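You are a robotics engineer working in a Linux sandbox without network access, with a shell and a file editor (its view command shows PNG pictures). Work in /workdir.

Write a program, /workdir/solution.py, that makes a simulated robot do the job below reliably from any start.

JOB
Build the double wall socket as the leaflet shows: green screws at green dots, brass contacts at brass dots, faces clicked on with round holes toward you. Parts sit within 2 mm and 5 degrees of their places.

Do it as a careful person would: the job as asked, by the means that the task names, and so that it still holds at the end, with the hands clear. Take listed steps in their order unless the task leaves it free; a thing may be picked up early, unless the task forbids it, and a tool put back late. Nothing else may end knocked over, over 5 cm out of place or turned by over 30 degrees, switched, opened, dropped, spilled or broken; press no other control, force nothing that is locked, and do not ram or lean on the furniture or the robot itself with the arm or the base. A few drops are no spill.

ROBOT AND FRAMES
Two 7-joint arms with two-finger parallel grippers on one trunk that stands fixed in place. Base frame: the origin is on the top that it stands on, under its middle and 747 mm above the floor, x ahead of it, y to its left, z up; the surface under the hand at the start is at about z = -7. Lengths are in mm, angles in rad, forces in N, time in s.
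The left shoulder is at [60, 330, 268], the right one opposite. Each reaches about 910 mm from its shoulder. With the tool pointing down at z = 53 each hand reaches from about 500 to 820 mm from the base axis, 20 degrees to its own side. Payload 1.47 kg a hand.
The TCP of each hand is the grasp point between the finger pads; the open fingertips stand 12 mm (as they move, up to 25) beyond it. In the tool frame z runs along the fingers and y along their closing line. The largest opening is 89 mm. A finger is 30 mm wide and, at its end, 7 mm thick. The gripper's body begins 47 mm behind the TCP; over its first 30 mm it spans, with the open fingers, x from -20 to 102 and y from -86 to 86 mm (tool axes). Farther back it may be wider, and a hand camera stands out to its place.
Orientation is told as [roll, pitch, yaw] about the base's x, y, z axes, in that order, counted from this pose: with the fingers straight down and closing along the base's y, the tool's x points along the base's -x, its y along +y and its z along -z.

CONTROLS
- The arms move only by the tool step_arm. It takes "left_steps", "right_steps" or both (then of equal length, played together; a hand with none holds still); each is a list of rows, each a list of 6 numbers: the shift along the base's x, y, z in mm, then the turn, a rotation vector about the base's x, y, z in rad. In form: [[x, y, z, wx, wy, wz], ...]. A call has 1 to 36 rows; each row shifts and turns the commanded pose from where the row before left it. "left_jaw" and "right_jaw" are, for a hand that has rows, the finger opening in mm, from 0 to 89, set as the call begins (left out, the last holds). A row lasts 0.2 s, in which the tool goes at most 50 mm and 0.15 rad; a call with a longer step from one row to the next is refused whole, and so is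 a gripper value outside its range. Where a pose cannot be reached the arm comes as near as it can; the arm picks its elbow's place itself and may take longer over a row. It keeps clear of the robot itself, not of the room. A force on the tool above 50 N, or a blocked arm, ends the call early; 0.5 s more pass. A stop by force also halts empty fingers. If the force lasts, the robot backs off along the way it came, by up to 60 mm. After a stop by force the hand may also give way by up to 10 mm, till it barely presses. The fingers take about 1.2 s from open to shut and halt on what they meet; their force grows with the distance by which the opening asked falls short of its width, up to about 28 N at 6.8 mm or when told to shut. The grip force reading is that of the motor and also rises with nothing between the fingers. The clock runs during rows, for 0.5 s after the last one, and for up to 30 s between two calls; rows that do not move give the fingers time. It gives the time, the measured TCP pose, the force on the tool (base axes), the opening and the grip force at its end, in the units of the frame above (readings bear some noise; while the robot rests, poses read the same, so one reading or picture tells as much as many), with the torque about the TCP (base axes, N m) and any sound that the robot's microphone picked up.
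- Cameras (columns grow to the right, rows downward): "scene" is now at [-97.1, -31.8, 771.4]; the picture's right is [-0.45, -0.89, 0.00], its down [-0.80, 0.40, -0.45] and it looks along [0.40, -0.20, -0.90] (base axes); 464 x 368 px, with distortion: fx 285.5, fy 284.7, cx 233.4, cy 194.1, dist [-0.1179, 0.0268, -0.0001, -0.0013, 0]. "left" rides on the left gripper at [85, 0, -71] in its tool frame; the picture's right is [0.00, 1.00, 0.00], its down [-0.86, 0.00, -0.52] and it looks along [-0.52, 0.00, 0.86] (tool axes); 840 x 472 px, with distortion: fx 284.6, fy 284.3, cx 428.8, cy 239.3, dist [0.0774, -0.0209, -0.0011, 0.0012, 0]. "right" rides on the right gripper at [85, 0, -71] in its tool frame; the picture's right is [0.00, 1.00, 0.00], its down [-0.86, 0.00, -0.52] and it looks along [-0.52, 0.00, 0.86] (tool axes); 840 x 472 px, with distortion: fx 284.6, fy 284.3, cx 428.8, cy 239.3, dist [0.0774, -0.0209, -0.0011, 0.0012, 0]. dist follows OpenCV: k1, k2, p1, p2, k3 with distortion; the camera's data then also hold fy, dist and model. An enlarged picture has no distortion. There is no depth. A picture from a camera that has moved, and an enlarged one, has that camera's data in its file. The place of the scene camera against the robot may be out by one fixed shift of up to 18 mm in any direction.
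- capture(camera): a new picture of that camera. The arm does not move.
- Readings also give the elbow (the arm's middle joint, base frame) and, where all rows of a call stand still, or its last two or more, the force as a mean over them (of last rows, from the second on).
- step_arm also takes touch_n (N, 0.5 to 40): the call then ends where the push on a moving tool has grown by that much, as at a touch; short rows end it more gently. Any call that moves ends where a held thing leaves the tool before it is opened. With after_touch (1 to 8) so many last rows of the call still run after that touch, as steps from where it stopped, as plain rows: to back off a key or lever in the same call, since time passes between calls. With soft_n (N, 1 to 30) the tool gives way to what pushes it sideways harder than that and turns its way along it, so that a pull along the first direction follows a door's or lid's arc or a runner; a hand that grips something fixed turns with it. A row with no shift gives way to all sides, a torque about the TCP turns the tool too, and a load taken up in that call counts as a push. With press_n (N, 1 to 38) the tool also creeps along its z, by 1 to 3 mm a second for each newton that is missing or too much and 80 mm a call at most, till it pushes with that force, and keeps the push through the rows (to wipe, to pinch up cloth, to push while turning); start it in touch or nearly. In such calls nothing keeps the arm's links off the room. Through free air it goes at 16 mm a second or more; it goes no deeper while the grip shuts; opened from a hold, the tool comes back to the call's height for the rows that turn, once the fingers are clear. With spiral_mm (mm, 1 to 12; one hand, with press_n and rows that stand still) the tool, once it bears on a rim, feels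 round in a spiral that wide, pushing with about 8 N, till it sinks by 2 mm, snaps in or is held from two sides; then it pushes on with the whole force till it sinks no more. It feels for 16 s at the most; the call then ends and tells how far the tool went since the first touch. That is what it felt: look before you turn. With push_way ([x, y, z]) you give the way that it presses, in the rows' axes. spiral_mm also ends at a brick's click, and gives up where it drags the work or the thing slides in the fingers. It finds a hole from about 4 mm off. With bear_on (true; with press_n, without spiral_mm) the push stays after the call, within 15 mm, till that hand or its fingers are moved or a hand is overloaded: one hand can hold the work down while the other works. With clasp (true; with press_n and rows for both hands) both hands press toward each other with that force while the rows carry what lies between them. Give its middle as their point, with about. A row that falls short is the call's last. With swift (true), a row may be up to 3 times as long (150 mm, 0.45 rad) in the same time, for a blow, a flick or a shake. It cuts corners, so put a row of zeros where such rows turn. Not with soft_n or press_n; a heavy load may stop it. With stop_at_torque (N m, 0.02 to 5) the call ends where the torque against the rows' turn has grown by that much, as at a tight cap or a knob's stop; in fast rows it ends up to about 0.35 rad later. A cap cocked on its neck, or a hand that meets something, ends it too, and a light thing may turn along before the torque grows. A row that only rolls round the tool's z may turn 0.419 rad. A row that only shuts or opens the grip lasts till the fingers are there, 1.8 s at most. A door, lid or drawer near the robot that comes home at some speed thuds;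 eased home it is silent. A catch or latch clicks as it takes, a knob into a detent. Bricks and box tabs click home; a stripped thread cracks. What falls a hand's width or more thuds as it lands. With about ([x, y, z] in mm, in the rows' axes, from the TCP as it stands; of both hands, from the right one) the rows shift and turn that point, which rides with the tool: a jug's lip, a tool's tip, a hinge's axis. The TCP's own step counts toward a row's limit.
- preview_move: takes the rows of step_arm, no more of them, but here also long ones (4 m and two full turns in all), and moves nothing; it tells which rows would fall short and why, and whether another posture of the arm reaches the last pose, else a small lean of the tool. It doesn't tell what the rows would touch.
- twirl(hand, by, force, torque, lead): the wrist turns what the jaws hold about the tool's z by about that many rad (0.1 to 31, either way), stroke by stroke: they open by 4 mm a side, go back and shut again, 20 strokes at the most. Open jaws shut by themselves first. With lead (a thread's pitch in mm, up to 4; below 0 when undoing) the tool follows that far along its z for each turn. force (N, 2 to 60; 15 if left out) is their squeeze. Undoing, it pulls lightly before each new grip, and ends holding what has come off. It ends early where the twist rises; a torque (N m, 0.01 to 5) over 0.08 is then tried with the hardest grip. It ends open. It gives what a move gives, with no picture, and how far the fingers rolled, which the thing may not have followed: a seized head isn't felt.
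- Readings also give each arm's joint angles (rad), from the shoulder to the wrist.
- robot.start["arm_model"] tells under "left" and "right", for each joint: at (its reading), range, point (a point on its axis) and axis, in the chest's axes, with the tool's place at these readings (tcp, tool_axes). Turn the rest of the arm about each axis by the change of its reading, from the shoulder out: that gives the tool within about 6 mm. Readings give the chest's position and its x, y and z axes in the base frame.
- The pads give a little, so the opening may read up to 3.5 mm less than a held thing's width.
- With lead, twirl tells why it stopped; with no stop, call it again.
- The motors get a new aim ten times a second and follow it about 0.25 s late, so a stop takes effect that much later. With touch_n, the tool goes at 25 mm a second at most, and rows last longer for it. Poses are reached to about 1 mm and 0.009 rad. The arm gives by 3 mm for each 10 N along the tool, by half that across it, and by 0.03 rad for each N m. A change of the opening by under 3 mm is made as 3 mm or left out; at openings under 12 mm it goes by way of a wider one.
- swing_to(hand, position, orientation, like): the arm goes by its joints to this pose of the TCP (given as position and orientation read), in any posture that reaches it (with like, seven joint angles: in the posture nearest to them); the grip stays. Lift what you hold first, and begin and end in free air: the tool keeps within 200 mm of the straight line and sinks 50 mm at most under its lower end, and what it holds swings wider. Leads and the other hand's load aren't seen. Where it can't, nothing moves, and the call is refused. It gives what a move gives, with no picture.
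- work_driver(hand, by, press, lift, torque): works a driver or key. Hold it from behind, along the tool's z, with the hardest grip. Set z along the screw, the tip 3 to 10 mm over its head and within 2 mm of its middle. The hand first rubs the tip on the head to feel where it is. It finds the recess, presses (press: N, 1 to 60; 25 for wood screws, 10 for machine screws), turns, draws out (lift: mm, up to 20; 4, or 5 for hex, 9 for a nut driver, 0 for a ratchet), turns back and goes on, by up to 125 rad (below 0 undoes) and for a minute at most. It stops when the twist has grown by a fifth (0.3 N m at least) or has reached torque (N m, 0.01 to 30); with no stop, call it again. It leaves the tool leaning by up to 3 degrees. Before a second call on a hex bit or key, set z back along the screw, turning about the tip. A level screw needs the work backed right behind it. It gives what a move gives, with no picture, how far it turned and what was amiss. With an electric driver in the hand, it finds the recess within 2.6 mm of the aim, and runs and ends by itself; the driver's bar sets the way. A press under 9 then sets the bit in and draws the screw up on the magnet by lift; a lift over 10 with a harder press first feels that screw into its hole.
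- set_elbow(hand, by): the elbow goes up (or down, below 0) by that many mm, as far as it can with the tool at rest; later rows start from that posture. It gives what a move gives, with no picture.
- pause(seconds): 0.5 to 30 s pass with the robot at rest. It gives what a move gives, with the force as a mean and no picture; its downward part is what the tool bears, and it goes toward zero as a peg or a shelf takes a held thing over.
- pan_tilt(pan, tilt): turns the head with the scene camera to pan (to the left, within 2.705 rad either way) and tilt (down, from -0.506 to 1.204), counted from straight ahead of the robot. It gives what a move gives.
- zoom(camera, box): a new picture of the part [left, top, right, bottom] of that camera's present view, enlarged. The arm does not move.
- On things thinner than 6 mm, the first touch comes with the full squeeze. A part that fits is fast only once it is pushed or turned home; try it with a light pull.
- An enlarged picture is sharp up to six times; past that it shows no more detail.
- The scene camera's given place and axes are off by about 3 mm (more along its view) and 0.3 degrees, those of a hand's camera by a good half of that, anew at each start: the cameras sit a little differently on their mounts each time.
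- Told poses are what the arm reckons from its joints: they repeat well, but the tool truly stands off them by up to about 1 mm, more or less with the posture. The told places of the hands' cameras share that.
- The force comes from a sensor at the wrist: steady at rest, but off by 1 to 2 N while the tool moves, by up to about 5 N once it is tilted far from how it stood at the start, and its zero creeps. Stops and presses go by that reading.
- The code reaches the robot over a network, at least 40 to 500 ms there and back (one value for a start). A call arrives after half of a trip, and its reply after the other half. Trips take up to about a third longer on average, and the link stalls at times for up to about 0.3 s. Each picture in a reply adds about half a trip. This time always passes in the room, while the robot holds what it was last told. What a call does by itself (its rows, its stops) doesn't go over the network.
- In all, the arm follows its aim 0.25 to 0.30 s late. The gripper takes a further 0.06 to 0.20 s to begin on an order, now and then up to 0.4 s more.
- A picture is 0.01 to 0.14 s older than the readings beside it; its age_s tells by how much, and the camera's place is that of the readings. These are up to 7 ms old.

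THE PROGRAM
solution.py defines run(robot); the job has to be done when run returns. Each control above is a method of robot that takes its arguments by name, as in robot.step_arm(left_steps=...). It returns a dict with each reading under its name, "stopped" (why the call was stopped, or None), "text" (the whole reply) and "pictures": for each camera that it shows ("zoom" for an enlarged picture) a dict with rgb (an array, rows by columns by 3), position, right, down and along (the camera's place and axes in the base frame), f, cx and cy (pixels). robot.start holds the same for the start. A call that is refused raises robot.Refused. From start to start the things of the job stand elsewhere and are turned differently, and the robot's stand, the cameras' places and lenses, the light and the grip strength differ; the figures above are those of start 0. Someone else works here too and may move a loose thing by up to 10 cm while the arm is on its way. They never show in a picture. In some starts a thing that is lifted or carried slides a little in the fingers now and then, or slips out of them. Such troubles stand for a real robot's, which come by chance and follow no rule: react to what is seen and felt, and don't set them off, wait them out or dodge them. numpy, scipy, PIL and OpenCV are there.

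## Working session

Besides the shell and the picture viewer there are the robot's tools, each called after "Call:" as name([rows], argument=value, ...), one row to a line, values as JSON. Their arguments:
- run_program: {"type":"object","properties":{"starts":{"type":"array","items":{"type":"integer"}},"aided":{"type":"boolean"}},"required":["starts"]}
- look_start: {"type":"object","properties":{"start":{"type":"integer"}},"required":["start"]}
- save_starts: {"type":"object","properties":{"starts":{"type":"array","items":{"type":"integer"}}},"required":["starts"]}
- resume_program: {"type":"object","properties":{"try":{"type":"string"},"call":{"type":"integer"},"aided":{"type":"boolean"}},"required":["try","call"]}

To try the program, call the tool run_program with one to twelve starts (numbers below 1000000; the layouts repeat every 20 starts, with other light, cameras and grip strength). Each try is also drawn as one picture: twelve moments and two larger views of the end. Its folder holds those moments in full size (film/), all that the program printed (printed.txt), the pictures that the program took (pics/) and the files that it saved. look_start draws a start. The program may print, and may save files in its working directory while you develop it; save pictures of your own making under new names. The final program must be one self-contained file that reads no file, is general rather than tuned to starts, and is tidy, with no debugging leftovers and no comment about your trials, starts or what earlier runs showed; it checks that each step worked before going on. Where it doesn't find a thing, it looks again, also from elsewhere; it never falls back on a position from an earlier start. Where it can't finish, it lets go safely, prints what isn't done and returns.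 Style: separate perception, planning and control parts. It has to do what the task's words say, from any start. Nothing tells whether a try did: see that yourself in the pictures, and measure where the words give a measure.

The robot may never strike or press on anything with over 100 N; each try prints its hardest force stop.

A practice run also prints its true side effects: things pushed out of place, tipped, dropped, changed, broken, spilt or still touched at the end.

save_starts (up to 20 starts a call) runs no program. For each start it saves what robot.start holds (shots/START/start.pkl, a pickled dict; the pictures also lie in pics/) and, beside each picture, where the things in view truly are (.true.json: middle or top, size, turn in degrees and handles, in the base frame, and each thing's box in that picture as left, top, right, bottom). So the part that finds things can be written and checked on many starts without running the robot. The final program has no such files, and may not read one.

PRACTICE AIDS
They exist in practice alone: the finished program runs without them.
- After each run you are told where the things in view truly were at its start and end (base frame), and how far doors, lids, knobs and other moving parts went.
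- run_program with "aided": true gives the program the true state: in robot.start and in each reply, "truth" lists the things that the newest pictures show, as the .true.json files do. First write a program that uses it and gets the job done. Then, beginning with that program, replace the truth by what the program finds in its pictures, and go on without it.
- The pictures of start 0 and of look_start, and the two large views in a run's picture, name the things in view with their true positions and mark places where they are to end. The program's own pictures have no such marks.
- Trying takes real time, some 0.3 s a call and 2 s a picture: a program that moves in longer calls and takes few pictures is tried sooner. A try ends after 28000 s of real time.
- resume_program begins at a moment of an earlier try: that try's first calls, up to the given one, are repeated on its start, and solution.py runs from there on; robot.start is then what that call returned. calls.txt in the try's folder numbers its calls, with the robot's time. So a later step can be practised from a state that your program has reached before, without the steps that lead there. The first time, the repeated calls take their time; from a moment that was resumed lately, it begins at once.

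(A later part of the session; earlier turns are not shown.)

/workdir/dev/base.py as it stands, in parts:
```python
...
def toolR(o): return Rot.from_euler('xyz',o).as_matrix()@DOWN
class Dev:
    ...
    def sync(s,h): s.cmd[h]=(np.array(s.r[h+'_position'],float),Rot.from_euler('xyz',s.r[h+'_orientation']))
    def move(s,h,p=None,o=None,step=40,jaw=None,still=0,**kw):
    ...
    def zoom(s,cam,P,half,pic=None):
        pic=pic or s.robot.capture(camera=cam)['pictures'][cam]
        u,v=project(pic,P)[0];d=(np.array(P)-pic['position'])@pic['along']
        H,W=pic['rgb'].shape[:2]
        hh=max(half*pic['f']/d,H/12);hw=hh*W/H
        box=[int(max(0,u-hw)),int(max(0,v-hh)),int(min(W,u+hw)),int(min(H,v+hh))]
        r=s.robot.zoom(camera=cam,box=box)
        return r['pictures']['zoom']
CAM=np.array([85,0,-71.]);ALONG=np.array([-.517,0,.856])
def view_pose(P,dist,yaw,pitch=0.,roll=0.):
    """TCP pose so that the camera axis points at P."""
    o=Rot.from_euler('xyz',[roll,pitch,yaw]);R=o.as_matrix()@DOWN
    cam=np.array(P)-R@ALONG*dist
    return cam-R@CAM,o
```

View /workdir/view/a.png

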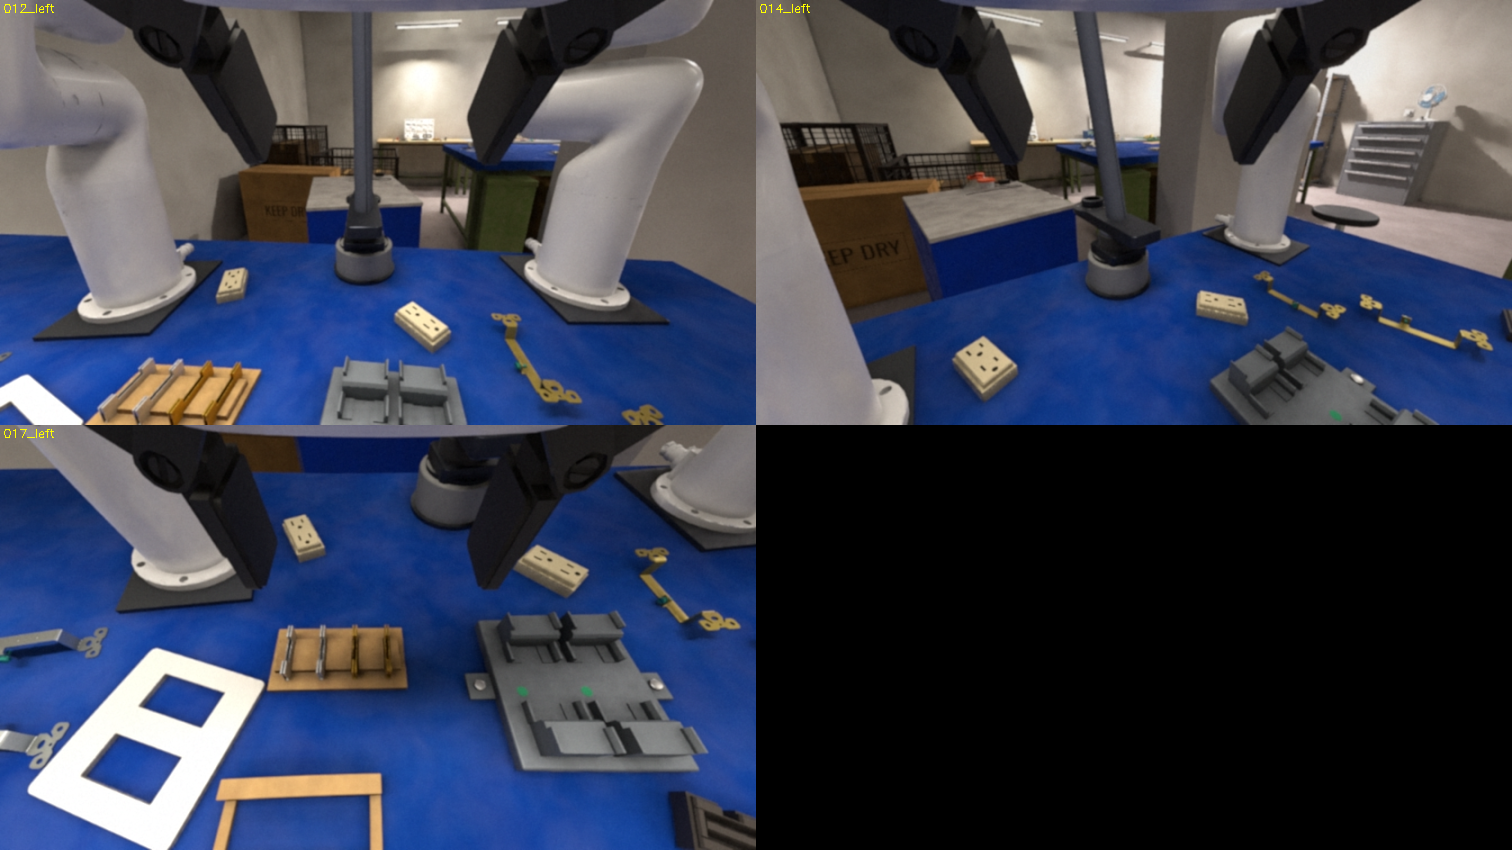

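```bash
cd /workdir && cat > dev/kin.py <<'E'
class Chain:
    def __init__(s,start,hand):
        m=start['arm_model'][hand];A=np.array(start['chest axes']).T;c=np.array(start['chest position'])
        s.q0=np.array(m['at']);s.lo,s.hi=np.array(m['range']).T
        s.pt=np.array(m['point'])@A.T+c;ax=np.array(m['axis'])@A.T;s.ax=ax/np.linalg.norm(ax,axis=1)[:,None]
        s.tcp=A@m['tcp']+c;s.R=Rot.from_matrix(A@np.array(m['tool_axes']).T).as_matrix()
        s.K=np.array([[[0,-a[2],a[1]],[a[2],0,-a[0]],[-a[1],a[0],0]] for a in s.ax]);s.K2=s.K@s.K
    def fk(s,q):
        d=q-s.q0;Rs=np.eye(3)+np.sin(d)[:,None,None]*s.K+(1-np.cos(d))[:,None,None]*s.K2
        R=np.eye(3);t=np.zeros(3);P=np.empty((7,3));A=np.empty((7,3))
        for i in range(7):
            P[i]=R@s.pt[i]+t;A[i]=R@s.ax[i];R=R@Rs[i];t=P[i]-R@s.pt[i]
        return R@s.tcp+t,R@s.R,P,A
    def ik(s,q,p,R,it=30):
        q=np.array(q,float)
        for _ in range(it):
            p0,R0,P,A=s.fk(q);e=np.r_[(p-p0)/300,Rot.from_matrix(R@R0.T).as_rotvec()]
            if np.abs(e).max()<2e-4:return q,True
            J=np.vstack([np.cross(A,p0-P).T/300,A.T]);dq=J.T@np.linalg.solve(J@J.T+1e-4*np.eye(6),e)
            q=np.clip(q+dq/max(1,np.abs(dq).max()/.3),s.lo,s.hi)
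        return q,False
E
cat dev/base.py dev/kin.py > /tmp/t.py; cat >> /tmp/t.py <<'E'
np.set_printoptions(precision=3,suppress=True,linewidth=150)
st=pickle.load(open('shots/8/start.pkl','rb'))
import re,ast
for h in('left','right'):
    c=Chain(st,h);print(c.fk(np.zeros(7)))
    q=c.q0
    for f in ('004','005'):
      q=c.q0
      for l in open(f'runs/{f}_start8/printed.txt'):
        if not l.startswith(h+' ->'):continue
        p,o=[np.array(ast.literal_eval(x)) for x in re.search(r'at (\[.*?\]) (\[.*?\])',l).groups()];q1=np.array(ast.literal_eval(re.search(r'q (\[.*?\])',l).group(1)))
        p0,R0,_,_=c.fk(q);R=toolR(o);w=Rot.from_matrix(R@R0.T).as_rotvec()
        for t in np.linspace(0,1,30): q,ok=c.ik(q,p0+(p-p0)*t,Rot.from_rotvec(w*t).as_matrix()@R0)
        print(c.fk(q1)[0]-p,q1,q-q1,ok);q=q1
E
python3 /tmp/t.py
```

```text
(array([ -41.206,  329.885, 1150.364]), array([[-1.,  0.,  0.],
       [-0., -1., -0.],
       [ 0., -0.,  1.]]), array([[  59.901,  329.918,  268.   ],
       [  59.901,  329.918,  268.   ],
       [  59.888,  329.934,  561.005],
       [ 112.35 ,  329.949,  561.026],
       [  34.804,  329.844,  903.544],
       [  34.804,  329.844,  903.544],
       [ -41.192,  329.874, 1000.564]]), array([[ 0.,  0., -1.],
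       [-0.,  1.,  0.],
       [-0.,  0., -1.],
       [-0.,  1.,  0.],
       [ 0.,  0., -1.],
       [-0.,  1.,  0.],
       [-0.,  0., -1.]]))
[ 0.235 -0.206  0.58 ] [ 0.935 -0.536 -0.15   2.323 -0.08   1.347 -2.318] [ 0.008 -0.001 -0.006  0.002 -0.005 -0.     0.004] True
[-0.021 -0.19   0.171] [ 0.864 -0.593 -0.119  2.494 -0.478  0.74  -2.416] [ 0.001 -0.001 -0.001  0.001 -0.002 -0.001  0.   ] True
[ 0.07   0.511 -0.134] [ 0.932 -0.536 -0.148  2.325 -0.08   1.346 -2.321] [ 0.002  0.001 -0.001 -0.002  0.     0.001  0.   ] True
[0.508 0.406 0.343] [ 0.97   0.188 -0.25   2.135  0.405  1.285 -2.637] [ 0.01   0.    -0.008  0.001  0.002 -0.001 -0.001] True
[-0.279 -0.631  0.335] [ 1.087 -0.305  0.14   2.719 -0.239  0.667 -1.735] [ 0.007  0.    -0.01   0.001 -0.002  0.     0.   ] True
[-0.527  0.117 -0.016] [ 2.033 -1.121 -1.237  2.751 -1.11   1.077 -3.063] [ 0.002 -0.005 -0.002 -0.002 -0.003  0.004  0.009] False
[-0.606 -0.222  0.082] [ 1.808 -0.864 -1.293  2.615 -0.44   1.33  -2.098] [ 0.001 -0.005 -0.003 -0.001 -0.004  0.002  0.004] True
[-0.361 -0.301  0.184] [ 1.765 -1.388 -0.578  3.164 -0.785  1.41  -1.323] [-0.151  0.064  0.161 -0.005  0.149 -0.111 -0.126] False
[-0.187  0.299 -0.342] [ 2.033 -2.019 -0.915  3.163 -1.129  2.019 -1.578] [-0.062  0.062  0.022 -0.004  0.029 -0.079 -0.04 ] False
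[ 0.162 -0.435 -0.028] [ 2.086 -1.281 -1.534  1.984 -0.855  2.032 -1.028] [ 0.026 -0.22   0.11  -0.025 -0.098  0.164  0.122] True
[-0.468  0.009 -0.377] [ 1.433 -1.464 -1.084  2.887 -1.216  1.73  -0.77 ] [ 0.002 -0.006 -0.    -0.001 -0.002  0.005  0.001] True
[-0.472 -0.143 -0.391] [ 1.114 -1.723 -1.248  2.836 -1.389  1.634 -2.735] [ 0.046 -0.126  0.004 -0.005 -0.045  0.124  0.018] True
[0.15  0.192 0.159] [ 2.663 -0.841 -1.592  2.365 -0.302  1.264 -0.599] [ 0.001  0.002 -0.002 -0.     0.002 -0.001 -0.002] True
[ 0.558 -0.333  0.19 ] [ 2.595 -0.442 -0.974  2.613 -0.478  1.045  0.038] [ 0.013 -0.006 -0.011 -0.001 -0.007  0.004  0.007] True
[-0.181  0.339 -0.016] [ 2.587 -0.557 -0.962  2.674 -0.644  1.093 -0.229] [-0.007  0.006  0.007  0.001  0.004 -0.004 -0.005] True
[ 0.225 -0.213  0.207] [ 1.587 -1.141 -0.698  2.374 -0.365  2.026  0.4  ] [-0.001 -0.     0.     0.001  0.    -0.    -0.001] True
[0.026 0.294 0.294] [ 0.857  0.017  0.108  1.957 -0.279  1.59  -0.548] [ 0.026  0.001 -0.026 -0.001  0.001 -0.    -0.001] True
[0.687 0.088 0.267] [ 0.726  0.206 -0.042  1.772  0.414  1.738  0.595] [ 0.024  0.001 -0.024 -0.     0.002  0.003 -0.003] True
[0.14  0.203 0.713] [1.018 0.71  0.127 1.016 0.258 2.037 0.541] [-0.018  0.002  0.034  0.002 -0.017 -0.005  0.011] True
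[0.542 0.199 0.284] [1.183 0.239 0.009 1.976 0.    0.929 1.051] [ 0.011  0.001 -0.011 -0.001  0.004  0.001 -0.003] True
(array([ -40.66 , -330.057, 1150.43 ]), array([[-1.   ,  0.001,  0.   ],
       [-0.001, -1.   , -0.   ],
       [ 0.   , -0.   ,  1.   ]]), array([[  60.099, -330.082,  268.   ],
       [  60.099, -330.082,  268.   ],
       [  60.143, -330.091,  561.027],
       [ 112.667, -330.101,  561.054],
       [  35.22 , -330.104,  903.597],
       [  35.22 , -330.104,  903.597],
       [ -40.715, -330.055, 1000.63 ]]), array([[ 0.,  0.,  1.],
       [-0.,  1.,  0.],
       [ 0.,  0.,  1.],
       [-0.,  1., -0.],
       [ 0., -0.,  1.],
       [-0.,  1., -0.],
       [ 0., -0.,  1.]]))
[ 0.273  0.312 -0.227] [ 0.939 -0.761 -0.817  2.217 -0.527  1.511 -2.826] [-0.001 -0.001  0.    -0.     0.     0.001 -0.   ] True
[ 0.386 -0.374 -0.042] [ 1.014 -0.785 -0.36   2.438 -0.255  1.461 -2.358] [ 0.016 -0.005 -0.009  0.    -0.007  0.003  0.007] True
[0.058 0.14  0.257] [ 1.211 -0.244 -0.745  2.552  0.101  1.251 -2.676] [-0.018  0.006  0.017 -0.001  0.006  0.001 -0.004] True
[ 0.036 -0.477 -0.276] [ 1.431 -1.243 -0.367  3.161 -0.586  1.206 -1.623] [-0.264  0.03   0.355 -0.002  0.361 -0.112 -0.257] False
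[-0.006 -0.104 -0.234] [ 1.716 -1.946 -0.937  3.161 -1.122  1.85  -2.023] [-0.063  0.071  0.031 -0.002  0.039 -0.085 -0.039] False
[-0.075 -0.379  0.095] [ 2.375 -1.126 -1.6    2.014 -0.66   1.768 -0.998] [ 0.004 -0.096  0.043 -0.011 -0.056  0.058  0.059] True
[ 0.111 -0.285  0.081] [ 1.977 -1.038 -1.075  2.752 -1.025  1.431 -0.49 ] [-0.003  0.005  0.001  0.001  0.002 -0.006 -0.001] True
[ 0.18  -0.592 -0.164] [ 1.59  -1.59  -1.176  2.883 -1.335  1.543 -2.358] [ 0.002 -0.001  0.    -0.001  0.001  0.     0.002] True
[ 0.045 -0.284 -0.091] [ 1.763 -1.044 -1.424  2.466 -0.679  1.735 -1.173] [ 0.001 -0.001  0.    -0.     0.     0.     0.001] True
[-0.155  0.032  0.13 ] [ 1.208 -1.463 -0.785  3.089 -0.822  1.669 -0.97 ] [ 0.009 -0.007 -0.008 -0.001 -0.007  0.009  0.008] True
[ 0.001 -0.    -0.088] [ 1.154 -1.752 -0.873  3.129 -1.021  1.857 -1.74 ] [ 0.     0.004  0.001 -0.001  0.002 -0.002 -0.001] True
```

```bash
cd /workdir
cat dev/base.py dev/kin.py > solution.py; cat >> solution.py <<'E'
def run(robot):
    d=Dev(robot);data=[]
    def snap(h,name,P,half):
        r=d.r;R=toolR(r[h+'_orientation']);pic=dict(robot.start['pictures'][h])
        pic['position']=r[h+'_position']+R@CAM;pic['along']=R@ALONG;pic['right']=R@[0,1,0];pic['down']=np.cross(pic['along'],pic['right'])
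        z=d.zoom(h,P,half,pic);data.append(dict(hand=h,name=name,pic=z,p=r[h+'_position'],o=r[h+'_orientation'],q=r[h+'_joint angles'],open=r[h+'_opening']))
    def views(h,name,P,half,dist,yaws,pitches=(0,)):
        for i,yaw in enumerate(yaws):
            p,o=view_pose(P,dist,yaw,pitches[i%len(pitches)]);d.sync(h);d.move(h,p,o,still=1);snap(h,name,P,half)
    r=robot.swing_to(hand='right',position=[68,-730,350],orientation=[0,0,0],like=[-1.531,-0.26,-0.016,1.96,-0.005,1.443,1.597]);d.r={**d.r,**r}
    d.move('left',[300,50,250])
    Y=(-.7,0,.8,1.6,2.4,3.1,3.9)
    views('left','jig',[255,20,15],80,200,Y)
    views('left','jig',[255,20,15],80,170,Y[::-1],(0.3,-0.2))
    p,o=view_pose([255,20,15],150,-0.12);d.sync('left');d.move('left',p,o,still=1)
    for dp in [[.3,0,0]]*4+[[-.3,0,0]]*4+[[0,.3,0]]*4+[[0,-.3,0]]*4+[[0,0,-5],[0,0,-5],[0,0,0],[0,0,5],[0,0,5]]:
        p=p+dp;d.move('left',p,o);snap('left','jigsmall',[255,20,15],60)
    d.move('left',p+[0,0,60])
    views('left','face',[148,71,8],38,170,(0,.8,1.6,2.4,3.1,3.9),(0,0.3,-0.2))
    views('left','back',[391,70,6],38,160,(2.0,1.4,.7,0,-.7),(0,0.3,-0.2))
    views('left','br',[308,239,8],58,170,(0,.8,1.6,2.4,3.1),(0,0.3,-0.2))
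    views('left','back2',[390,343,6],38,160,(3.9,3.1,2.2,1.4,.7,0.2),(0,0.3,-0.2))
    d.sync('left');d.move('left',[330,150,150],[0,0,0.5])
    for j in (89,70,50,34,27,16,10,4,0):
        d.move('left',jaw=j,still=4);data.append(dict(name='jaw',open=d.r['left_opening'],pic=robot.capture(camera='left')['pictures']['left'],p=d.r['left_position'],o=d.r['left_orientation']))
    for j in (0,4,10,16,34,50,70,89):
        d.move('left',[330,150,30],[0,0,0],jaw=j,still=4);d.move('left',[330,150,0],step=1,touch_n=3);d.move('left',[330,150,30])
    d.move('left',[330,150,250])
    r=robot.swing_to(hand='left',position=[68,730,350],orientation=[0,0,1.57],like=[-1.531,-0.26,-0.016,1.96,-0.005,1.443,-3]);d.r={**d.r,**r}
    r=robot.swing_to(hand='right',position=[300,-100,250],orientation=[0,0,0],like=[.8,-0.26,-0.016,1.96,-0.005,1.443,-2.3]);d.r={**d.r,**r}
    views('right','jig',[255,20,15],80,200,[-y for y in Y])
    views('right','tray',[224,-176,12],45,180,[-y for y in Y[::-1]],(0,0.3))
    views('right','plate',[269,-321,0],85,220,(-.5,-1.2,-2,-2.8,-3.6),(0.3,0.2,0))
    pickle.dump(data,open('metro8.pkl','wb'))
E
```

```text
(no output)
```

Call:
run_program(starts=[8], aided=true)

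```text
start 8: the program ran to its end; ended at 227 s after 202 calls; force stops 0; side effects: none; picture: runs/006_start8/film.png
truly, at the start (base frame, mm): socket bracket middle [197.0, 174.0, 5.0], turned -3.0 degrees; socket back middle [390.0, 343.0, 3.0], turned 95.0 degrees; tinned contact middle [222.0, -190.0, 10.0], turned -7.0 degrees; socket bracket middle [308.0, 239.0, 5.0], turned -168.0 degrees; socket back middle [391.0, 70.0, 3.0], turned -121.0 degrees; brass contact middle [226.0, -161.0, 10.0], turned -7.0 degrees; tinned contact middle [219.0, -220.0, 10.0], turned -7.0 degrees; wall plate middle [269.0, -321.0, -3.0], turned 154.0 degrees; socket face middle [51.0, -207.0, 4.0], turned -163.0 degrees; socket face middle [148.0, 71.0, 4.0], turned -144.0 degrees; leaflet middle [564.0, 28.0, 127.0], turned -107.0 degrees; zinc bracket middle [372.0, -446.0, 5.0], turned 7.0 degrees; zinc bracket middle [257.0, -447.0, 5.0], turned 80.0 degrees; zinc bracket middle [366.0, -535.0, 5.0], turned -179.0 degrees; zinc bracket middle [177.0, -449.0, 5.0], turned -86.0 degrees
truly, at the end (base frame, mm): socket bracket middle [197.0, 174.0, 5.0], turned -3.0 degrees; socket back middle [390.0, 343.0, 3.0], turned 95.0 degrees; brass contact middle [230.0, -131.0, 10.0], turned -7.0 degrees; tinned contact middle [222.0, -190.0, 10.0], turned -7.0 degrees; socket bracket middle [308.0, 239.0, 5.0], turned -168.0 degrees; socket back middle [391.0, 70.0, 3.0], turned -121.0 degrees; brass contact middle [226.0, -161.0, 10.0], turned -7.0 degrees; tinned contact middle [219.0, -220.0, 10.0], turned -7.0 degrees; wall plate middle [269.0, -321.0, -3.0], turned 154.0 degrees; socket face middle [51.0, -207.0, 4.0], turned -163.0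 degrees; socket face middle [148.0, 71.0, 4.0], turned -144.0 degrees; zinc bracket middle [257.0, -447.0, 5.0], turned 80.0 degrees; zinc bracket middle [372.0, -446.0, 5.0], turned 7.0 degrees; zinc bracket middle [177.0, -449.0, 5.0], turned -86.0 degrees; zinc bracket middle [366.0, -535.0, 5.0], turned -179.0 degrees; bare zinc bracket middle [347.0, -614.0, 5.0], turned -4.0 degrees
8, -0.002, 0.744, 0.309] None []
right -> [273.4  20.8 115.2] at [273.4, 21.3, 115.2] [0.0, 0.002, -3.096] F [0.0, -0.2, -0.6] open 88.8 0.0 q [0.981, -0.021, 0.045, 2.423, 0.0, 0.74, 0.981] None []
right -> [268.4   7.3 115.2] at [268.7, 7.6, 114.4] [0.0, -0.002, 2.375] F [0.2, -0.5, -0.1] open 88.8 0.0 q [0.941, -0.065, 0.077, 2.471, 0.01, 0.733, 1.775] None []
right -> [ 229.9 -181.5   95.1] at [229.5, -181.4, 95.6] [-0.005, -0.003, 2.386] F [0.1, -0.3, -0.4] open 88.8 0.0 q [0.852, -0.719, -0.176, 3.049, -0.155, 0.805, 1.581] None []
right -> [ 207.2 -176.7   93.8] at [207.3, -176.4, 93.2] [0.005, 0.298, -3.095] F [0.2, -0.3, -0.4] open 88.8 0.1 q [1.686, -1.36, -0.899, 3.159, -1.203, 1.388, 1.717] None []
right -> [ 229.9 -170.6   95.1] at [230.0, -170.3, 94.8] [-0.002, 0.002, -2.405] F [-0.2, -0.4, -0.6] open 88.8 0.0 q [1.817, -1.382, -1.173, 2.918, -1.143, 1.47, 0.874] None []
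right -> [ 223.5 -192.8   93.8] at [223.4, -192.6, 94.5] [0.009, 0.3, -1.599] F [0.0, -0.7, -0.6] open 88.8 0.1 q [1.213, -1.738, -1.314, 3.142, -1.225, 1.452, -0.328] None []
right -> [ 218.4 -170.2   95.1] at [219.1, -170.5, 95.4] [-0.005, 0.002, -0.801] F [-0.1, -0.6, -0.5] open 88.8 0.1 q [1.874, -1.51, -1.182, 2.929, -1.173, 1.592, -0.663] None []
right -> [ 240.9 -176.    93.8] at [240.3, -176.1, 93.6] [0.004, 0.298, 0.0] F [-0.2, -0.2, -0.6] open 88.8 0.1 q [1.957, -1.662, -1.335, 2.693, -1.093, 1.759, -1.571] None []
right -> [ 217.8 -181.2   95.1] at [218.4, -180.8, 95.2] [-0.005, 0.0, 0.703] F [-0.5, -0.2, -0.8] open 88.8 0.1 q [1.89, -1.696, -1.197, 2.944, -1.232, 1.772, -2.143] None []
right -> [ 275.3 -324.5  120.6] at [275.2, -325.2, 120.5] [-0.003, 0.302, -0.501] F [-0.4, -0.1, -0.4] open 88.8 0.0 q [1.283, -1.625, -1.218, 2.704, -0.967, 1.822, -1.707] None []
right -> [ 267.2 -316.5  120.7] at [267.5, -316.3, 120.6] [0.005, 0.197, -1.201] F [-0.2, -0.3, -0.5] open 88.8 0.1 q [1.023, -1.632, -1.147, 2.897, -0.993, 1.641, -1.121] None []
right -> [ 281.  -294.9  117.3] at [281.0, -294.2, 117.5] [-0.002, -0.002, -1.997] F [-0.1, -0.6, -0.6] open 88.8 0.0 q [1.133, -1.309, -1.014, 2.925, -0.976, 1.429, -0.199] None []
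right -> [ 262.2 -323.4  120.6] at [265.2, -320.3, 120.2] [0.01, 0.265, -2.696] F [-0.3, -0.5, 0.0] open 88.8 0.0 q [0.75, -2.019, -1.11, 3.161, -1.197, 1.761, 0.297] None []
right -> [ 273.4 -323.2  120.7] at [273.8, -323.2, 120.9] [0.004, 0.199, 2.681] F [0.0, -0.4, -0.7] open 88.8 0.0 q [0.946, -1.534, -0.899, 3.081, -1.094, 1.532, 1.361] None []
```

```bash
cd /workdir; R=$(ls -d runs/* | tail -1); ls $R; sed 's/ q \[.*\] \(.*\) \[/ \1 [/' $R/printed.txt | sed -n '16,37p;61,95p' | cut -c1-190
```

```text
calls.txt
film
film.png
metro8.pkl
pics
printed.txt
solution.py
left -> [262.4  19.1  72.4] at [261.7, 18.6, 72.9] [-0.002, 0.003, -0.121] F [0.0, 0.0, 0.2] open 88.8 0.2 None []
left -> [262.7  19.1  72.4] at [261.8, 18.5, 72.9] [-0.002, 0.003, -0.121] F [0.0, 0.0, 0.3] open 88.8 0.1 None []
left -> [263.   19.1  72.4] at [263.2, 18.6, 72.8] [-0.002, 0.003, -0.121] F [0.0, 0.0, 0.2] open 88.8 0.1 None []
left -> [263.3  19.1  72.4] at [263.1, 18.6, 72.8] [-0.002, 0.003, -0.121] F [0.0, 0.0, 0.3] open 88.8 0.0 None []
left -> [263.6  19.1  72.4] at [263.1, 18.6, 72.8] [-0.002, 0.003, -0.121] F [0.2, 0.0, 0.3] open 88.8 0.1 None []
left -> [263.3  19.1  72.4] at [263.1, 18.6, 72.8] [-0.002, 0.003, -0.121] F [0.1, 0.0, 0.3] open 88.8 0.0 None []
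left -> [263.   19.1  72.4] at [263.1, 18.6, 72.8] [-0.002, 0.003, -0.121] F [0.1, 0.1, 0.3] open 88.8 0.0 None []
left -> [262.7  19.1  72.4] at [263.1, 18.6, 72.8] [-0.002, 0.003, -0.121] F [0.0, 0.0, 0.3] open 88.8 0.2 None []
left -> [262.4  19.1  72.4] at [261.9, 18.4, 72.7] [-0.002, 0.003, -0.122] F [0.0, 0.0, 0.2] open 88.8 0.1 None []
left -> [262.4  19.4  72.4] at [262.0, 18.4, 72.7] [-0.002, 0.003, -0.121] F [0.0, 0.1, 0.2] open 88.8 0.0 None []
left -> [262.4  19.7  72.4] at [262.1, 19.7, 72.8] [-0.002, 0.003, -0.121] F [0.0, 0.1, 0.3] open 88.8 0.0 None []
left -> [262.4  20.   72.4] at [262.1, 19.6, 72.8] [-0.002, 0.003, -0.121] F [0.0, 0.0, 0.2] open 88.8 0.0 None []
left -> [262.4  20.3  72.4] at [262.1, 19.6, 72.8] [-0.002, 0.003, -0.121] F [0.1, 0.0, 0.3] open 88.8 0.0 None []
left -> [262.4  20.   72.4] at [262.1, 19.6, 72.8] [-0.002, 0.003, -0.121] F [0.0, -0.1, 0.2] open 88.8 0.1 None []
left -> [262.4  19.7  72.4] at [262.1, 19.6, 72.8] [-0.002, 0.003, -0.121] F [0.0, -0.2, 0.2] open 88.8 0.0 None []
left -> [262.4  19.4  72.4] at [262.1, 19.6, 72.8] [-0.002, 0.003, -0.121] F [0.0, -0.1, 0.3] open 88.8 0.0 None []
left -> [262.4  19.1  72.4] at [261.9, 18.5, 72.9] [-0.002, 0.003, -0.122] F [0.0, 0.1, 0.2] open 88.8 0.1 None []
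left -> [262.4  19.1  67.4] at [262.1, 18.4, 67.4] [-0.002, 0.003, -0.122] F [0.0, 0.1, 0.2] open 88.8 0.1 None []
left -> [262.4  19.1  62.4] at [261.9, 18.6, 62.4] [-0.002, 0.003, -0.122] F [0.1, 0.0, 0.3] open 88.8 0.0 None []
left -> [262.4  19.1  62.4] at [262.0, 18.5, 62.6] [-0.002, 0.003, -0.121] F [0.0, 0.2, 0.3] open 88.8 0.1 None []
left -> [262.4  19.1  67.4] at [262.1, 18.2, 67.6] [-0.002, 0.003, -0.121] F [-0.1, -0.1, 0.1] open 88.8 0.0 None []
left -> [262.4  19.1  72.4] at [262.0, 18.3, 72.6] [-0.002, 0.003, -0.121] F [0.2, -0.1, 0.1] open 88.8 0.0 None []
left -> [330. 150. 150.] at [329.9, 150.7, 150.2] [0.005, 0.004, 0.495] F [-0.2, 0.0, 0.3] open 88.8 0.2 None []
left -> [330. 150. 150.] at [330.0, 150.7, 150.3] [0.004, 0.004, 0.495] F [-0.2, 0.0, 0.3] open 88.8 0.0 None []
left -> [330. 150. 150.] at [330.0, 150.7, 150.2] [0.004, 0.004, 0.495] F [-0.1, -0.1, 0.4] open 70.0 0.0 None []
left -> [330. 150. 150.] at [330.0, 150.7, 150.2] [0.004, 0.004, 0.495] F [-0.1, -0.1, 0.4] open 50.0 0.0 None []
left -> [330. 150. 150.] at [330.0, 150.7, 150.2] [0.004, 0.004, 0.495] F [-0.1, -0.2, 0.3] open 34.0 0.0 None []
left -> [330. 150. 150.] at [330.0, 150.7, 150.1] [0.004, 0.004, 0.495] F [-0.1, -0.2, 0.3] open 26.8 0.1 None []
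left -> [330. 150. 150.] at [330.0, 150.7, 150.1] [0.004, 0.004, 0.495] F [-0.2, -0.1, 0.3] open 15.9 0.1 None []
left -> [330. 150. 150.] at [330.0, 150.7, 150.0] [0.004, 0.004, 0.495] F [-0.1, -0.2, 0.3] open 10.0 0.1 None []
left -> [330. 150. 150.] at [330.0, 150.7, 150.0] [0.004, 0.004, 0.495] F [-0.2, -0.1, 0.4] open 4.0 0.1 None []
left -> [330. 150. 150.] at [330.0, 150.7, 149.9] [0.004, 0.004, 0.495] F [-0.1, -0.2, 0.3] open 0.0 22.4 None []
left -> [330. 150.  30.] at [330.5, 150.9, 30.3] [0.0, 0.002, -0.004] F [-0.2, -0.2, 0.2] open 0.0 22.5 None []
left -> [330. 150.   0.] at [330.9, 150.7, 19.4] [0.0, 0.0, -0.004] F [-0.3, -0.1, 0.3] open 0.0 22.6 stopped in row 13 (left hand): the force on the tool changed by as much as was asked; th
left -> [330. 150.  30.] at [329.0, 149.7, 29.9] [0.0, 0.0, -0.004] F [-0.3, -0.2, 0.2] open 0.0 22.6 None []
left -> [330. 150.  30.] at [329.0, 149.8, 29.7] [0.0, 0.002, -0.004] F [-0.2, -0.2, 0.2] open 4.0 0.1 None []
left -> [330. 150.   0.] at [329.2, 149.7, 20.0] [0.0, 0.002, -0.004] F [-0.2, -0.3, 0.3] open 4.0 0.0 stopped in row 12 (left hand): the force on the tool changed by as much as was asked; t
left -> [330. 150.  30.] at [330.3, 150.9, 29.6] [0.0, 0.002, -0.004] F [-0.1, -0.5, 0.4] open 4.0 0.0 None []
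left -> [330. 150.  30.] at [330.5, 150.9, 29.2] [0.0, 0.0, 0.005] F [-0.2, -0.2, 0.1] open 10.0 0.1 None []
left -> [330. 150.   0.] at [330.3, 150.1, 20.3] [0.0, 0.0, 0.005] F [0.0, -0.2, 0.2] open 10.0 0.1 stopped in row 11 (left hand): the force on the tool changed by as much as was asked; the 
left -> [330. 150.  30.] at [329.6, 150.7, 29.8] [0.0, 0.0, 0.005] F [-0.2, -0.3, 0.0] open 10.0 0.0 None []
left -> [330. 150.  30.] at [329.9, 150.4, 29.8] [0.0, 0.0, 0.005] F [-0.2, -0.2, 0.0] open 15.9 0.1 None []
left -> [330. 150.   0.] at [329.9, 150.1, 20.2] [0.0, 0.0, 0.005] F [-0.4, -0.1, 0.4] open 15.9 0.0 stopped in row 12 (left hand): the force on the tool changed by as much as was asked; the
left -> [330. 150.  30.] at [330.1, 150.7, 30.4] [-0.002, 0.0, 0.003] F [-0.3, -0.2, 0.0] open 15.9 0.0 None []
left -> [330. 150.  30.] at [330.0, 150.6, 30.3] [0.0, 0.0, -0.005] F [-0.3, -0.3, 0.0] open 34.0 0.1 None []
left -> [330. 150.   0.] at [329.6, 150.0, 19.9] [-0.002, 0.0, -0.003] F [-0.4, 0.0, 0.6] open 34.0 0.0 stopped in row 13 (left hand): the force on the tool changed by as much as was asked; 
left -> [330. 150.  30.] at [329.9, 150.2, 29.7] [-0.002, 0.0, -0.005] F [-0.2, -0.2, 0.0] open 34.0 0.0 None []
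left -> [330. 150.  30.] at [331.1, 150.3, 29.5] [-0.002, 0.0, -0.005] F [-0.3, -0.3, -0.1] open 50.0 0.1 None []
left -> [330. 150.   0.] at [330.8, 150.5, 17.8] [-0.002, 0.0, -0.003] F [-0.3, -0.1, 0.7] open 50.0 0.1 stopped in row 14 (left hand): the force on the tool changed by as much as was asked;
left -> [330. 150.  30.] at [329.4, 150.1, 30.1] [0.007, -0.002, -0.005] F [-0.2, -0.3, 0.0] open 50.0 0.1 None []
left -> [330. 150.  30.] at [330.2, 150.0, 29.7] [0.007, -0.002, 0.004] F [-0.2, -0.4, 0.0] open 70.0 0.0 None []
left -> [330. 150.   0.] at [329.8, 149.0, 14.1] [0.005, -0.002, 0.004] F [-0.4, 0.1, 1.4] open 70.0 0.0 stopped in row 19 (left hand): the force on the tool changed by as much as was asked;
left -> [330. 150.  30.] at [329.2, 150.6, 29.1] [0.007, -0.002, 0.003] F [-0.1, -0.3, 0.0] open 70.0 0.0 None []
left -> [330. 150.  30.] at [329.6, 151.0, 29.4] [-0.001, -0.002, -0.005] F [0.0, -0.3, 0.1] open 88.8 0.0 None []
left -> [330. 150.   0.] at [329.8, 150.9, 7.2] [-0.001, -0.002, -0.005] F [-0.3, -0.3, 0.6] open 88.8 0.1 stopped in row 25 (left hand): the force on the tool changed by as much as was aske
left -> [330. 150.  30.] at [329.5, 150.2, 29.9] [-0.001, -0.004, -0.005] F [-0.1, -0.3, 0.1] open 88.8 0.1 None []
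left -> [330. 150. 250.] at [329.2, 150.1, 250.2] [-0.003, -0.004, -0.005] F [0.1, -0.2, 0.2] open 88.8 0.0 None []
```

```bash
cd /workdir && cat dev/base.py dev/kin.py > /tmp/t.py; cat >> /tmp/t.py <<'E'
np.set_printoptions(precision=3,suppress=True,linewidth=170)
D=pickle.load(open('runs/006_start8/metro8.pkl','rb'))
for i,d in enumerate(D):
    pic=d['pic'];R=toolR(d['o']);Rc=np.array([pic['right'],pic['down'],pic['along']]).T
    if d['name']=='jigsmall' : print(i,np.array(d['q']),pic['position'],R.T@(pic['position']-d['p']),Rot.from_matrix(Rc).as_euler('xyz')*1000)
    elif i%6==0: print(i,d['name'],d.get('hand'),R.T@(pic['position']-d['p']),(R.T@Rc)[:,2],(R.T@Rc)[:,0],pic['f'],pic['cx'],pic['cy'],pic['rgb'].shape)
E
python3 /tmp/t.py; grep -m1 "stopped in" runs/006_start8/printed.txt
```

```text
0 jig left [ 84.892   0.812 -70.461] [-0.517 -0.001  0.856] [-0.     1.     0.001] 598.6 422.5 239.5 (475, 840, 3)
6 jig left [ 84.562   0.569 -70.532] [-0.517 -0.001  0.856] [-0.     1.     0.001] 601.3 421.5 236.4 (475, 840, 3)
12 jig left [ 84.535   0.575 -70.501] [-0.517  0.     0.856] [0.001 1.    0.   ] 511.4 421.4 237.3 (475, 840, 3)
14 [ 0.867 -0.037  0.127  2.594  0.016  0.585 -2.281] [178.3  29.4 143.5] [ 84.417   0.601 -70.348] [2601.706    1.462 1449.914]
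15 [ 0.866 -0.035  0.126  2.59   0.014  0.586 -2.283] [179.4  29.1 143.7] [ 84.667   0.167 -70.647] [2601.881    1.518 1449.888]
16 [ 0.866 -0.035  0.126  2.592  0.014  0.586 -2.283] [179.3  29.2 143.7] [ 84.679   0.266 -70.647] [2601.841    1.492 1449.795]
17 [ 0.866 -0.035  0.126  2.592  0.014  0.586 -2.283] [179.3  29.2 143.7] [ 84.679   0.266 -70.647] [2601.835    1.535 1449.72 ]
18 [ 0.866 -0.035  0.126  2.592  0.014  0.586 -2.283] [179.3  29.2 143.7] [ 84.679   0.266 -70.647] [2601.835    1.535 1449.72 ]
19 [ 0.866 -0.035  0.126  2.592  0.014  0.586 -2.283] [179.3  29.2 143.7] [ 84.679   0.266 -70.647] [2601.835    1.535 1449.72 ]
20 [ 0.866 -0.035  0.126  2.592  0.014  0.586 -2.283] [179.3  29.2 143.7] [ 84.679   0.266 -70.647] [2601.835    1.535 1449.72 ]
21 [ 0.867 -0.037  0.127  2.594  0.016  0.585 -2.281] [178.3  29.3 143.6] [ 84.517   0.504 -70.648] [2601.45     1.566 1449.988]
22 [ 0.867 -0.037  0.127  2.594  0.016  0.585 -2.281] [178.4  29.3 143.6] [ 84.517   0.588 -70.648] [2601.538    1.676 1450.125]
23 [ 0.866 -0.038  0.127  2.597  0.016  0.585 -2.283] [178.3  30.4 143.5] [ 84.691   0.366 -70.447] [2601.615    1.799 1450.182]
24 [ 0.866 -0.038  0.127  2.595  0.016  0.585 -2.283] [178.3  30.3 143.6] [ 84.691   0.366 -70.547] [2601.573    1.79  1449.923]
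25 [ 0.866 -0.038  0.127  2.595  0.016  0.585 -2.283] [178.3  30.3 143.6] [ 84.691   0.366 -70.547] [2601.573    1.79  1449.923]
26 [ 0.866 -0.038  0.127  2.595  0.016  0.585 -2.283] [178.3  30.3 143.6] [ 84.691   0.366 -70.547] [2601.578    1.748 1449.948]
27 [ 0.866 -0.038  0.127  2.595  0.016  0.585 -2.283] [178.3  30.3 143.6] [ 84.691   0.366 -70.547] [2601.573    1.79  1449.923]
28 [ 0.866 -0.038  0.127  2.595  0.016  0.585 -2.283] [178.3  30.3 143.6] [ 84.691   0.366 -70.547] [2601.621    1.748 1449.948]
29 [ 0.867 -0.035  0.127  2.594  0.016  0.585 -2.281] [178.2  29.2 143.4] [ 84.591   0.294 -70.247] [2601.619    1.299 1449.508]
30 [ 0.866 -0.021  0.129  2.595  0.012  0.567 -2.278] [178.4  29.3 138.2] [ 84.616   0.492 -70.548] [2601.64     1.683 1449.57 ]
31 [ 0.866 -0.005  0.129  2.599  0.009  0.55  -2.276] [178.3  29.3 133.2] [ 84.493   0.305 -70.548] [2602.002    0.975 1449.619]
32 [ 0.866 -0.005  0.129  2.599  0.009  0.55  -2.276] [178.3  29.3 133.3] [ 84.603   0.477 -70.448] [2601.44     1.707 1449.828]
33 [ 0.866 -0.021  0.129  2.595  0.012  0.567 -2.278] [178.3  28.9 138.4] [ 84.691   0.366 -70.547] [2601.312    1.935 1449.86 ]
34 [ 0.866 -0.035  0.129  2.594  0.016  0.585 -2.281] [178.4  29.2 143.2] [ 84.516   0.589 -70.348] [2601.823    2.032 1449.796]
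36 face left [ 84.798   0.396 -70.51 ] [-0.517  0.     0.856] [-0.  1. -0.] 1057.7 419.7 234.4 (475, 840, 3)
42 back left [ 84.793   0.482 -70.68 ] [-0.517 -0.     0.856] [0.001 1.    0.001] 1003.8 421.6 236.2 (475, 840, 3)
48 br left [ 84.735   0.73  -70.546] [-0.517 -0.001  0.856] [-0.001  1.     0.   ] 697.9 422.5 236.4 (475, 840, 3)
54 back2 left [ 84.853   0.43  -70.36 ] [-0.517  0.     0.856] [-0.  1. -0.] 1008.8 419.9 238.0 (475, 840, 3)
60 jaw None [ 84.889   0.385 -70.36 ] [-0.518  0.     0.855] [0.001 1.    0.   ] 284.6 428.8 239.3 (472, 840, 3)
66 jig right [ 84.595   0.089 -71.678] [-0.517  0.001  0.856] [ 0.001  1.    -0.   ] 601.3 420.5 236.4 (475, 840, 3)
72 jig right [ 85.079  -0.024 -71.57 ] [-0.517  0.     0.856] [0.001 1.    0.   ] 598.6 420.5 237.5 (475, 840, 3)
78 tray right [ 84.845  -0.114 -71.543] [-0.516 -0.002  0.856] [-0.001  1.     0.001] 947.8 423.1 236.3 (475, 840, 3)
84 plate right [ 84.648  -0.04  -71.579] [-0.517 -0.     0.856] [0.001 1.    0.001] 620.0 423.4 237.5 (475, 840, 3)
left -> [330. 150.   0.] at [330.9, 150.7, 19.4] [0.0, 0.0, -0.004] F [-0.3, -0.1, 0.3] open 0.0 22.6 q [2.082, -0.787, -1.669, 2.663, -1.211, 0.852, -1.717] stopped in row 13 (left hand): the force on the tool changed by as much as was asked; the commanded pose now lies on the row's line, as far along as the tool got []
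```

```bash
cd /workdir && cat dev/base.py dev/kin.py > solution.py; cat >> solution.py <<'E'
def run(robot):
    np.set_printoptions(precision=2,suppress=True,linewidth=170)
    robot.swing_to(hand='right',position=[68,-730,350],orientation=[0,0,0],like=[-1.531,-0.26,-0.016,1.96,-0.005,1.443,1.597])
    c=np.array(robot.start['left_position']+robot.start['left_orientation'])
    def go(tag,rows,**kw):
        nonlocal c
        rows=[[float(v) for v in list(r)+[0]*(6-len(r))] for r in rows]
        r=robot.step_arm(left_steps=rows,**kw);c=c+np.sum(rows,0)
        print(tag,c[:3],'err',r['left_position']-c[:3],(r['left_orientation']-c[3:])*1000,r['stopped'] or '')
    d=(np.array([255,40,90])-c[:3])/8
    go('far',[d]*8);go('still',[[0]]*3);go('still',[[0]]*3)
    for s in [.2]*8+[-.2]*8: go('x',[[s,0,0]])
    rng=np.random.default_rng(0)
    for i in range(6): go('A',[[*rng.uniform(-.6,.6,2),-3,0,0,rng.uniform(-.005,.005)]])
    for i in range(6): go('B',[[*rng.uniform(-.6,.6,2),3,0,0,rng.uniform(-.005,.005)],[0,0,-3]])
    go('up',[[0,0,30]])
    for i in range(3): go('slow',[[0,0,-1]]*5,touch_n=3)
    for i in range(3): go('slow.5',[[0,0,-.5]]*7,touch_n=3)
    for i in range(4):
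        v=rng.uniform(-30,30,2);go('out',[[*v,20]]*2+[[*-v,-10]]*2);go('dn',[[0,0,-10]]);go('dn',[[0,0,-2]]*5,touch_n=3)
E
```

```text
(no output)
```

Call:
run_program(starts=[8], aided=true)

```text
start 8: the program ran to its end; ended at 60 s after 51 calls; force stops 0; side effects: none; picture: runs/007_start8/film.png
truly, at the start (base frame, mm): socket bracket middle [197.0, 174.0, 5.0], turned -3.0 degrees; socket back middle [390.0, 343.0, 3.0], turned 95.0 degrees; tinned contact middle [222.0, -190.0, 10.0], turned -7.0 degrees; socket bracket middle [308.0, 239.0, 5.0], turned -168.0 degrees; socket back middle [391.0, 70.0, 3.0], turned -121.0 degrees; brass contact middle [226.0, -161.0, 10.0], turned -7.0 degrees; tinned contact middle [219.0, -220.0, 10.0], turned -7.0 degrees; wall plate middle [269.0, -321.0, -3.0], turned 154.0 degrees; socket face middle [51.0, -207.0, 4.0], turned -163.0 degrees; socket face middle [148.0, 71.0, 4.0], turned -144.0 degrees; leaflet middle [564.0, 28.0, 127.0], turned -107.0 degrees; zinc bracket middle [372.0, -446.0, 5.0], turned 7.0 degrees; zinc bracket middle [257.0, -447.0, 5.0], turned 80.0 degrees; zinc bracket middle [366.0, -535.0, 5.0], turned -179.0 degrees; zinc bracket middle [177.0, -449.0, 5.0], turned -86.0 degrees
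truly, at the end (base frame, mm): socket bracket middle [197.0, 174.0, 5.0], turned -3.0 degrees; socket back middle [390.0, 343.0, 3.0], turned 95.0 degrees; brass contact middle [230.0, -131.0, 10.0], turned -7.0 degrees; tinned contact middle [222.0, -190.0, 10.0], turned -7.0 degrees; socket bracket middle [308.0, 239.0, 5.0], turned -168.0 degrees; socket back middle [391.0, 70.0, 3.0], turned -121.0 degrees; brass contact middle [226.0, -161.0, 10.0], turned -7.0 degrees; tinned contact middle [219.0, -220.0, 10.0], turned -7.0 degrees; wall plate middle [269.0, -321.0, -3.0], turned 154.0 degrees; socket face middle [51.0, -207.0, 4.0], turned -163.0 degrees; socket face middle [148.0, 71.0, 4.0], turned -144.0 degrees; leaflet middle [564.0, 28.0, 127.0], turned -107.0 degrees; zinc bracket middle [332.0, -692.0, 5.0], turned -13.0 degrees; zinc bracket middle [311.0, -866.0, 5.0], turned 167.0 degrees
 0.4] [-2.  0.  0.] 
x [256.2  40.   90. ] err [0.  0.1 0.4] [-2.  0.  0.] 
x [256.  40.  90.] err [0.2 0.1 0.4] [-2.  0.  0.] 
x [255.8  40.   90. ] err [0.4 0.1 0.4] [-2.  0.  0.] 
x [255.6  40.   90. ] err [0.6 0.1 0.4] [-2.  0.  0.] 
x [255.4  40.   90. ] err [0.8 0.1 0.4] [-2.  0.  0.] 
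x [255.2  40.   90. ] err [-0.2  0.1  0.3] [-2.  0.  0.] 
x [255.  40.  90.] err [0.1 0.1 0.3] [-2.  0.  0.] 
A [255.16  39.72  87.  ] err [ 0.24 -0.12  0.  ] [-2.    0.    4.59] 
A [254.58  40.1   84.  ] err [-0.28  0.4  -0.3 ] [0.   2.   0.46] 
A [254.71  40.38  81.  ] err [-0.31  0.02  0.2 ] [0.   2.   0.03] 
A [255.23  40.75  78.  ] err [ 0.27 -0.25  0.  ] [-2.  2.  5.] 
A [255.66  40.19  75.  ] err [-0.06  0.11 -0.1 ] [0.  2.  2.7] 
A [255.27  40.63  72.  ] err [ 0.23 -0.23  0.  ] [-2.    2.    2.29] 
B [255.03  40.54  72.  ] err [ 0.37 -0.04 -0.2 ] [ 0.  2. -2.] 
B [254.58  40.74  72.  ] err [-0.08 -0.34 -0.2 ] [-2.    2.   -3.47] 
B [254.72  40.6   72.  ] err [-0.42 -0.1   0.2 ] [0.   2.   0.56] 
B [255.3   40.83  72.  ] err [ 0.2  -0.53  0.1 ] [ 0.    2.   -0.94] 
B [255.52  40.69  72.  ] err [ 0.08 -0.59  0.4 ] [0.   2.   2.71] 
B [255.79  40.72  72.  ] err [-0.19 -0.62  0.4 ] [0.  2.  4.6] 
up [255.79  40.72 102.  ] err [-0.59 -0.52  1.  ] [-4.   0.   4.6] 
slow [255.79  40.72  97.  ] err [ 0.21 -0.52 -0.2 ] [-2.   2.   4.6] 
slow [255.79  40.72  92.  ] err [-0.09 -0.32 -0.2 ] [0.  2.  4.6] 
slow [255.79  40.72  87.  ] err [ 0.01 -0.12  0.5 ] [0.  2.  4.6] 
slow.5 [255.79  40.72  83.5 ] err [-0.09  0.08  0.7 ] [0.  2.  4.6] 
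slow.5 [255.79  40.72  80.  ] err [ 0.01 -0.02  0.4 ] [0.  2.  4.6] 
slow.5 [255.79  40.72  76.5 ] err [-0.09  0.08  0.7 ] [0.  2.  4.6] 
out [255.79  40.72  96.5 ] err [-0.09 -0.42 -0.1 ] [ 0.  -3.  -1.4] 
dn [255.79  40.72  86.5 ] err [ 0.31 -0.02 -0.1 ] [ 0.  -1.  -1.4] 
dn [255.79  40.72  76.5 ] err [0.31 0.18 0.  ] [ 0.  -1.  -1.4] 
out [255.79  40.72  96.5 ] err [ 0.01 -0.32  0.7 ] [-2.  -5.  -0.4] 
dn [255.79  40.72  86.5 ] err [-0.09  0.38 -0.4 ] [ 0.  -1.  -0.4] 
dn [255.79  40.72  76.5 ] err [ 0.21 -0.22 -0.1 ] [ 0.  -1.  -0.4] 
out [255.79  40.72  96.5 ] err [ 0.41 -0.02  0.  ] [-2.  -3.  -0.4] 
dn [255.79  40.72  86.5 ] err [-0.29 -0.52  0.4 ] [ 0.  -1.  -0.4] 
dn [255.79  40.72  76.5 ] err [-0.09 -0.52 -0.5 ] [ 0.  -1.  -0.4] 
out [255.79  40.72  96.5 ] err [ 0.11 -0.82  0.6 ] [-2.  -3.  -0.4] 
dn [255.79  40.72  86.5 ] err [0.11 0.08 0.1 ] [ 0.  -1.  -0.4] 
dn [255.79  40.72  76.5 ] err [ 0.31 -0.02 -0.3 ] [ 0.  -1.  -0.4]
```

```bash
cd /workdir && R=$(ls -d runs/* | tail -1); head -24 $R/printed.txt
```

```text
far [255.  40.  90.] err [-0.5 -0.3 -0.2] [2. 0. 0.] 
still [255.  40.  90.] err [0.3 0.2 0.5] [-2.  0.  0.] 
still [255.  40.  90.] err [0.2 0.2 0.4] [-2.  0.  0.] 
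x [255.2  40.   90. ] err [0.  0.2 0.4] [-2.  0.  0.] 
x [255.4  40.   90. ] err [-0.2  0.2  0.4] [-2.  0.  0.] 
x [255.6  40.   90. ] err [-0.4  0.2  0.4] [-2.  0.  0.] 
x [255.8  40.   90. ] err [0.6 0.  0.5] [-2.  0.  0.] 
x [256.  40.  90.] err [0.2 0.1 0.4] [-2.  0.  0.] 
x [256.2  40.   90. ] err [0.  0.1 0.4] [-2.  0.  0.] 
x [256.4  40.   90. ] err [-0.2  0.1  0.4] [-2.  0.  0.] 
x [256.6  40.   90. ] err [-0.4  0.1  0.4] [-2.  0.  0.] 
x [256.4  40.   90. ] err [-0.2  0.1  0.4] [-2.  0.  0.] 
x [256.2  40.   90. ] err [0.  0.1 0.4] [-2.  0.  0.] 
x [256.  40.  90.] err [0.2 0.1 0.4] [-2.  0.  0.] 
x [255.8  40.   90. ] err [0.4 0.1 0.4] [-2.  0.  0.] 
x [255.6  40.   90. ] err [0.6 0.1 0.4] [-2.  0.  0.] 
x [255.4  40.   90. ] err [0.8 0.1 0.4] [-2.  0.  0.] 
x [255.2  40.   90. ] err [-0.2  0.1  0.3] [-2.  0.  0.] 
x [255.  40.  90.] err [0.1 0.1 0.3] [-2.  0.  0.] 
A [255.16  39.72  87.  ] err [ 0.24 -0.12  0.  ] [-2.    0.    4.59] 
A [254.58  40.1   84.  ] err [-0.28  0.4  -0.3 ] [0.   2.   0.46] 
A [254.71  40.38  81.  ] err [-0.31  0.02  0.2 ] [0.   2.   0.03] 
A [255.23  40.75  78.  ] err [ 0.27 -0.25  0.  ] [-2.  2.  5.] 
A [255.66  40.19  75.  ] err [-0.06  0.11 -0.1 ] [0.  2.  2.7] 
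```

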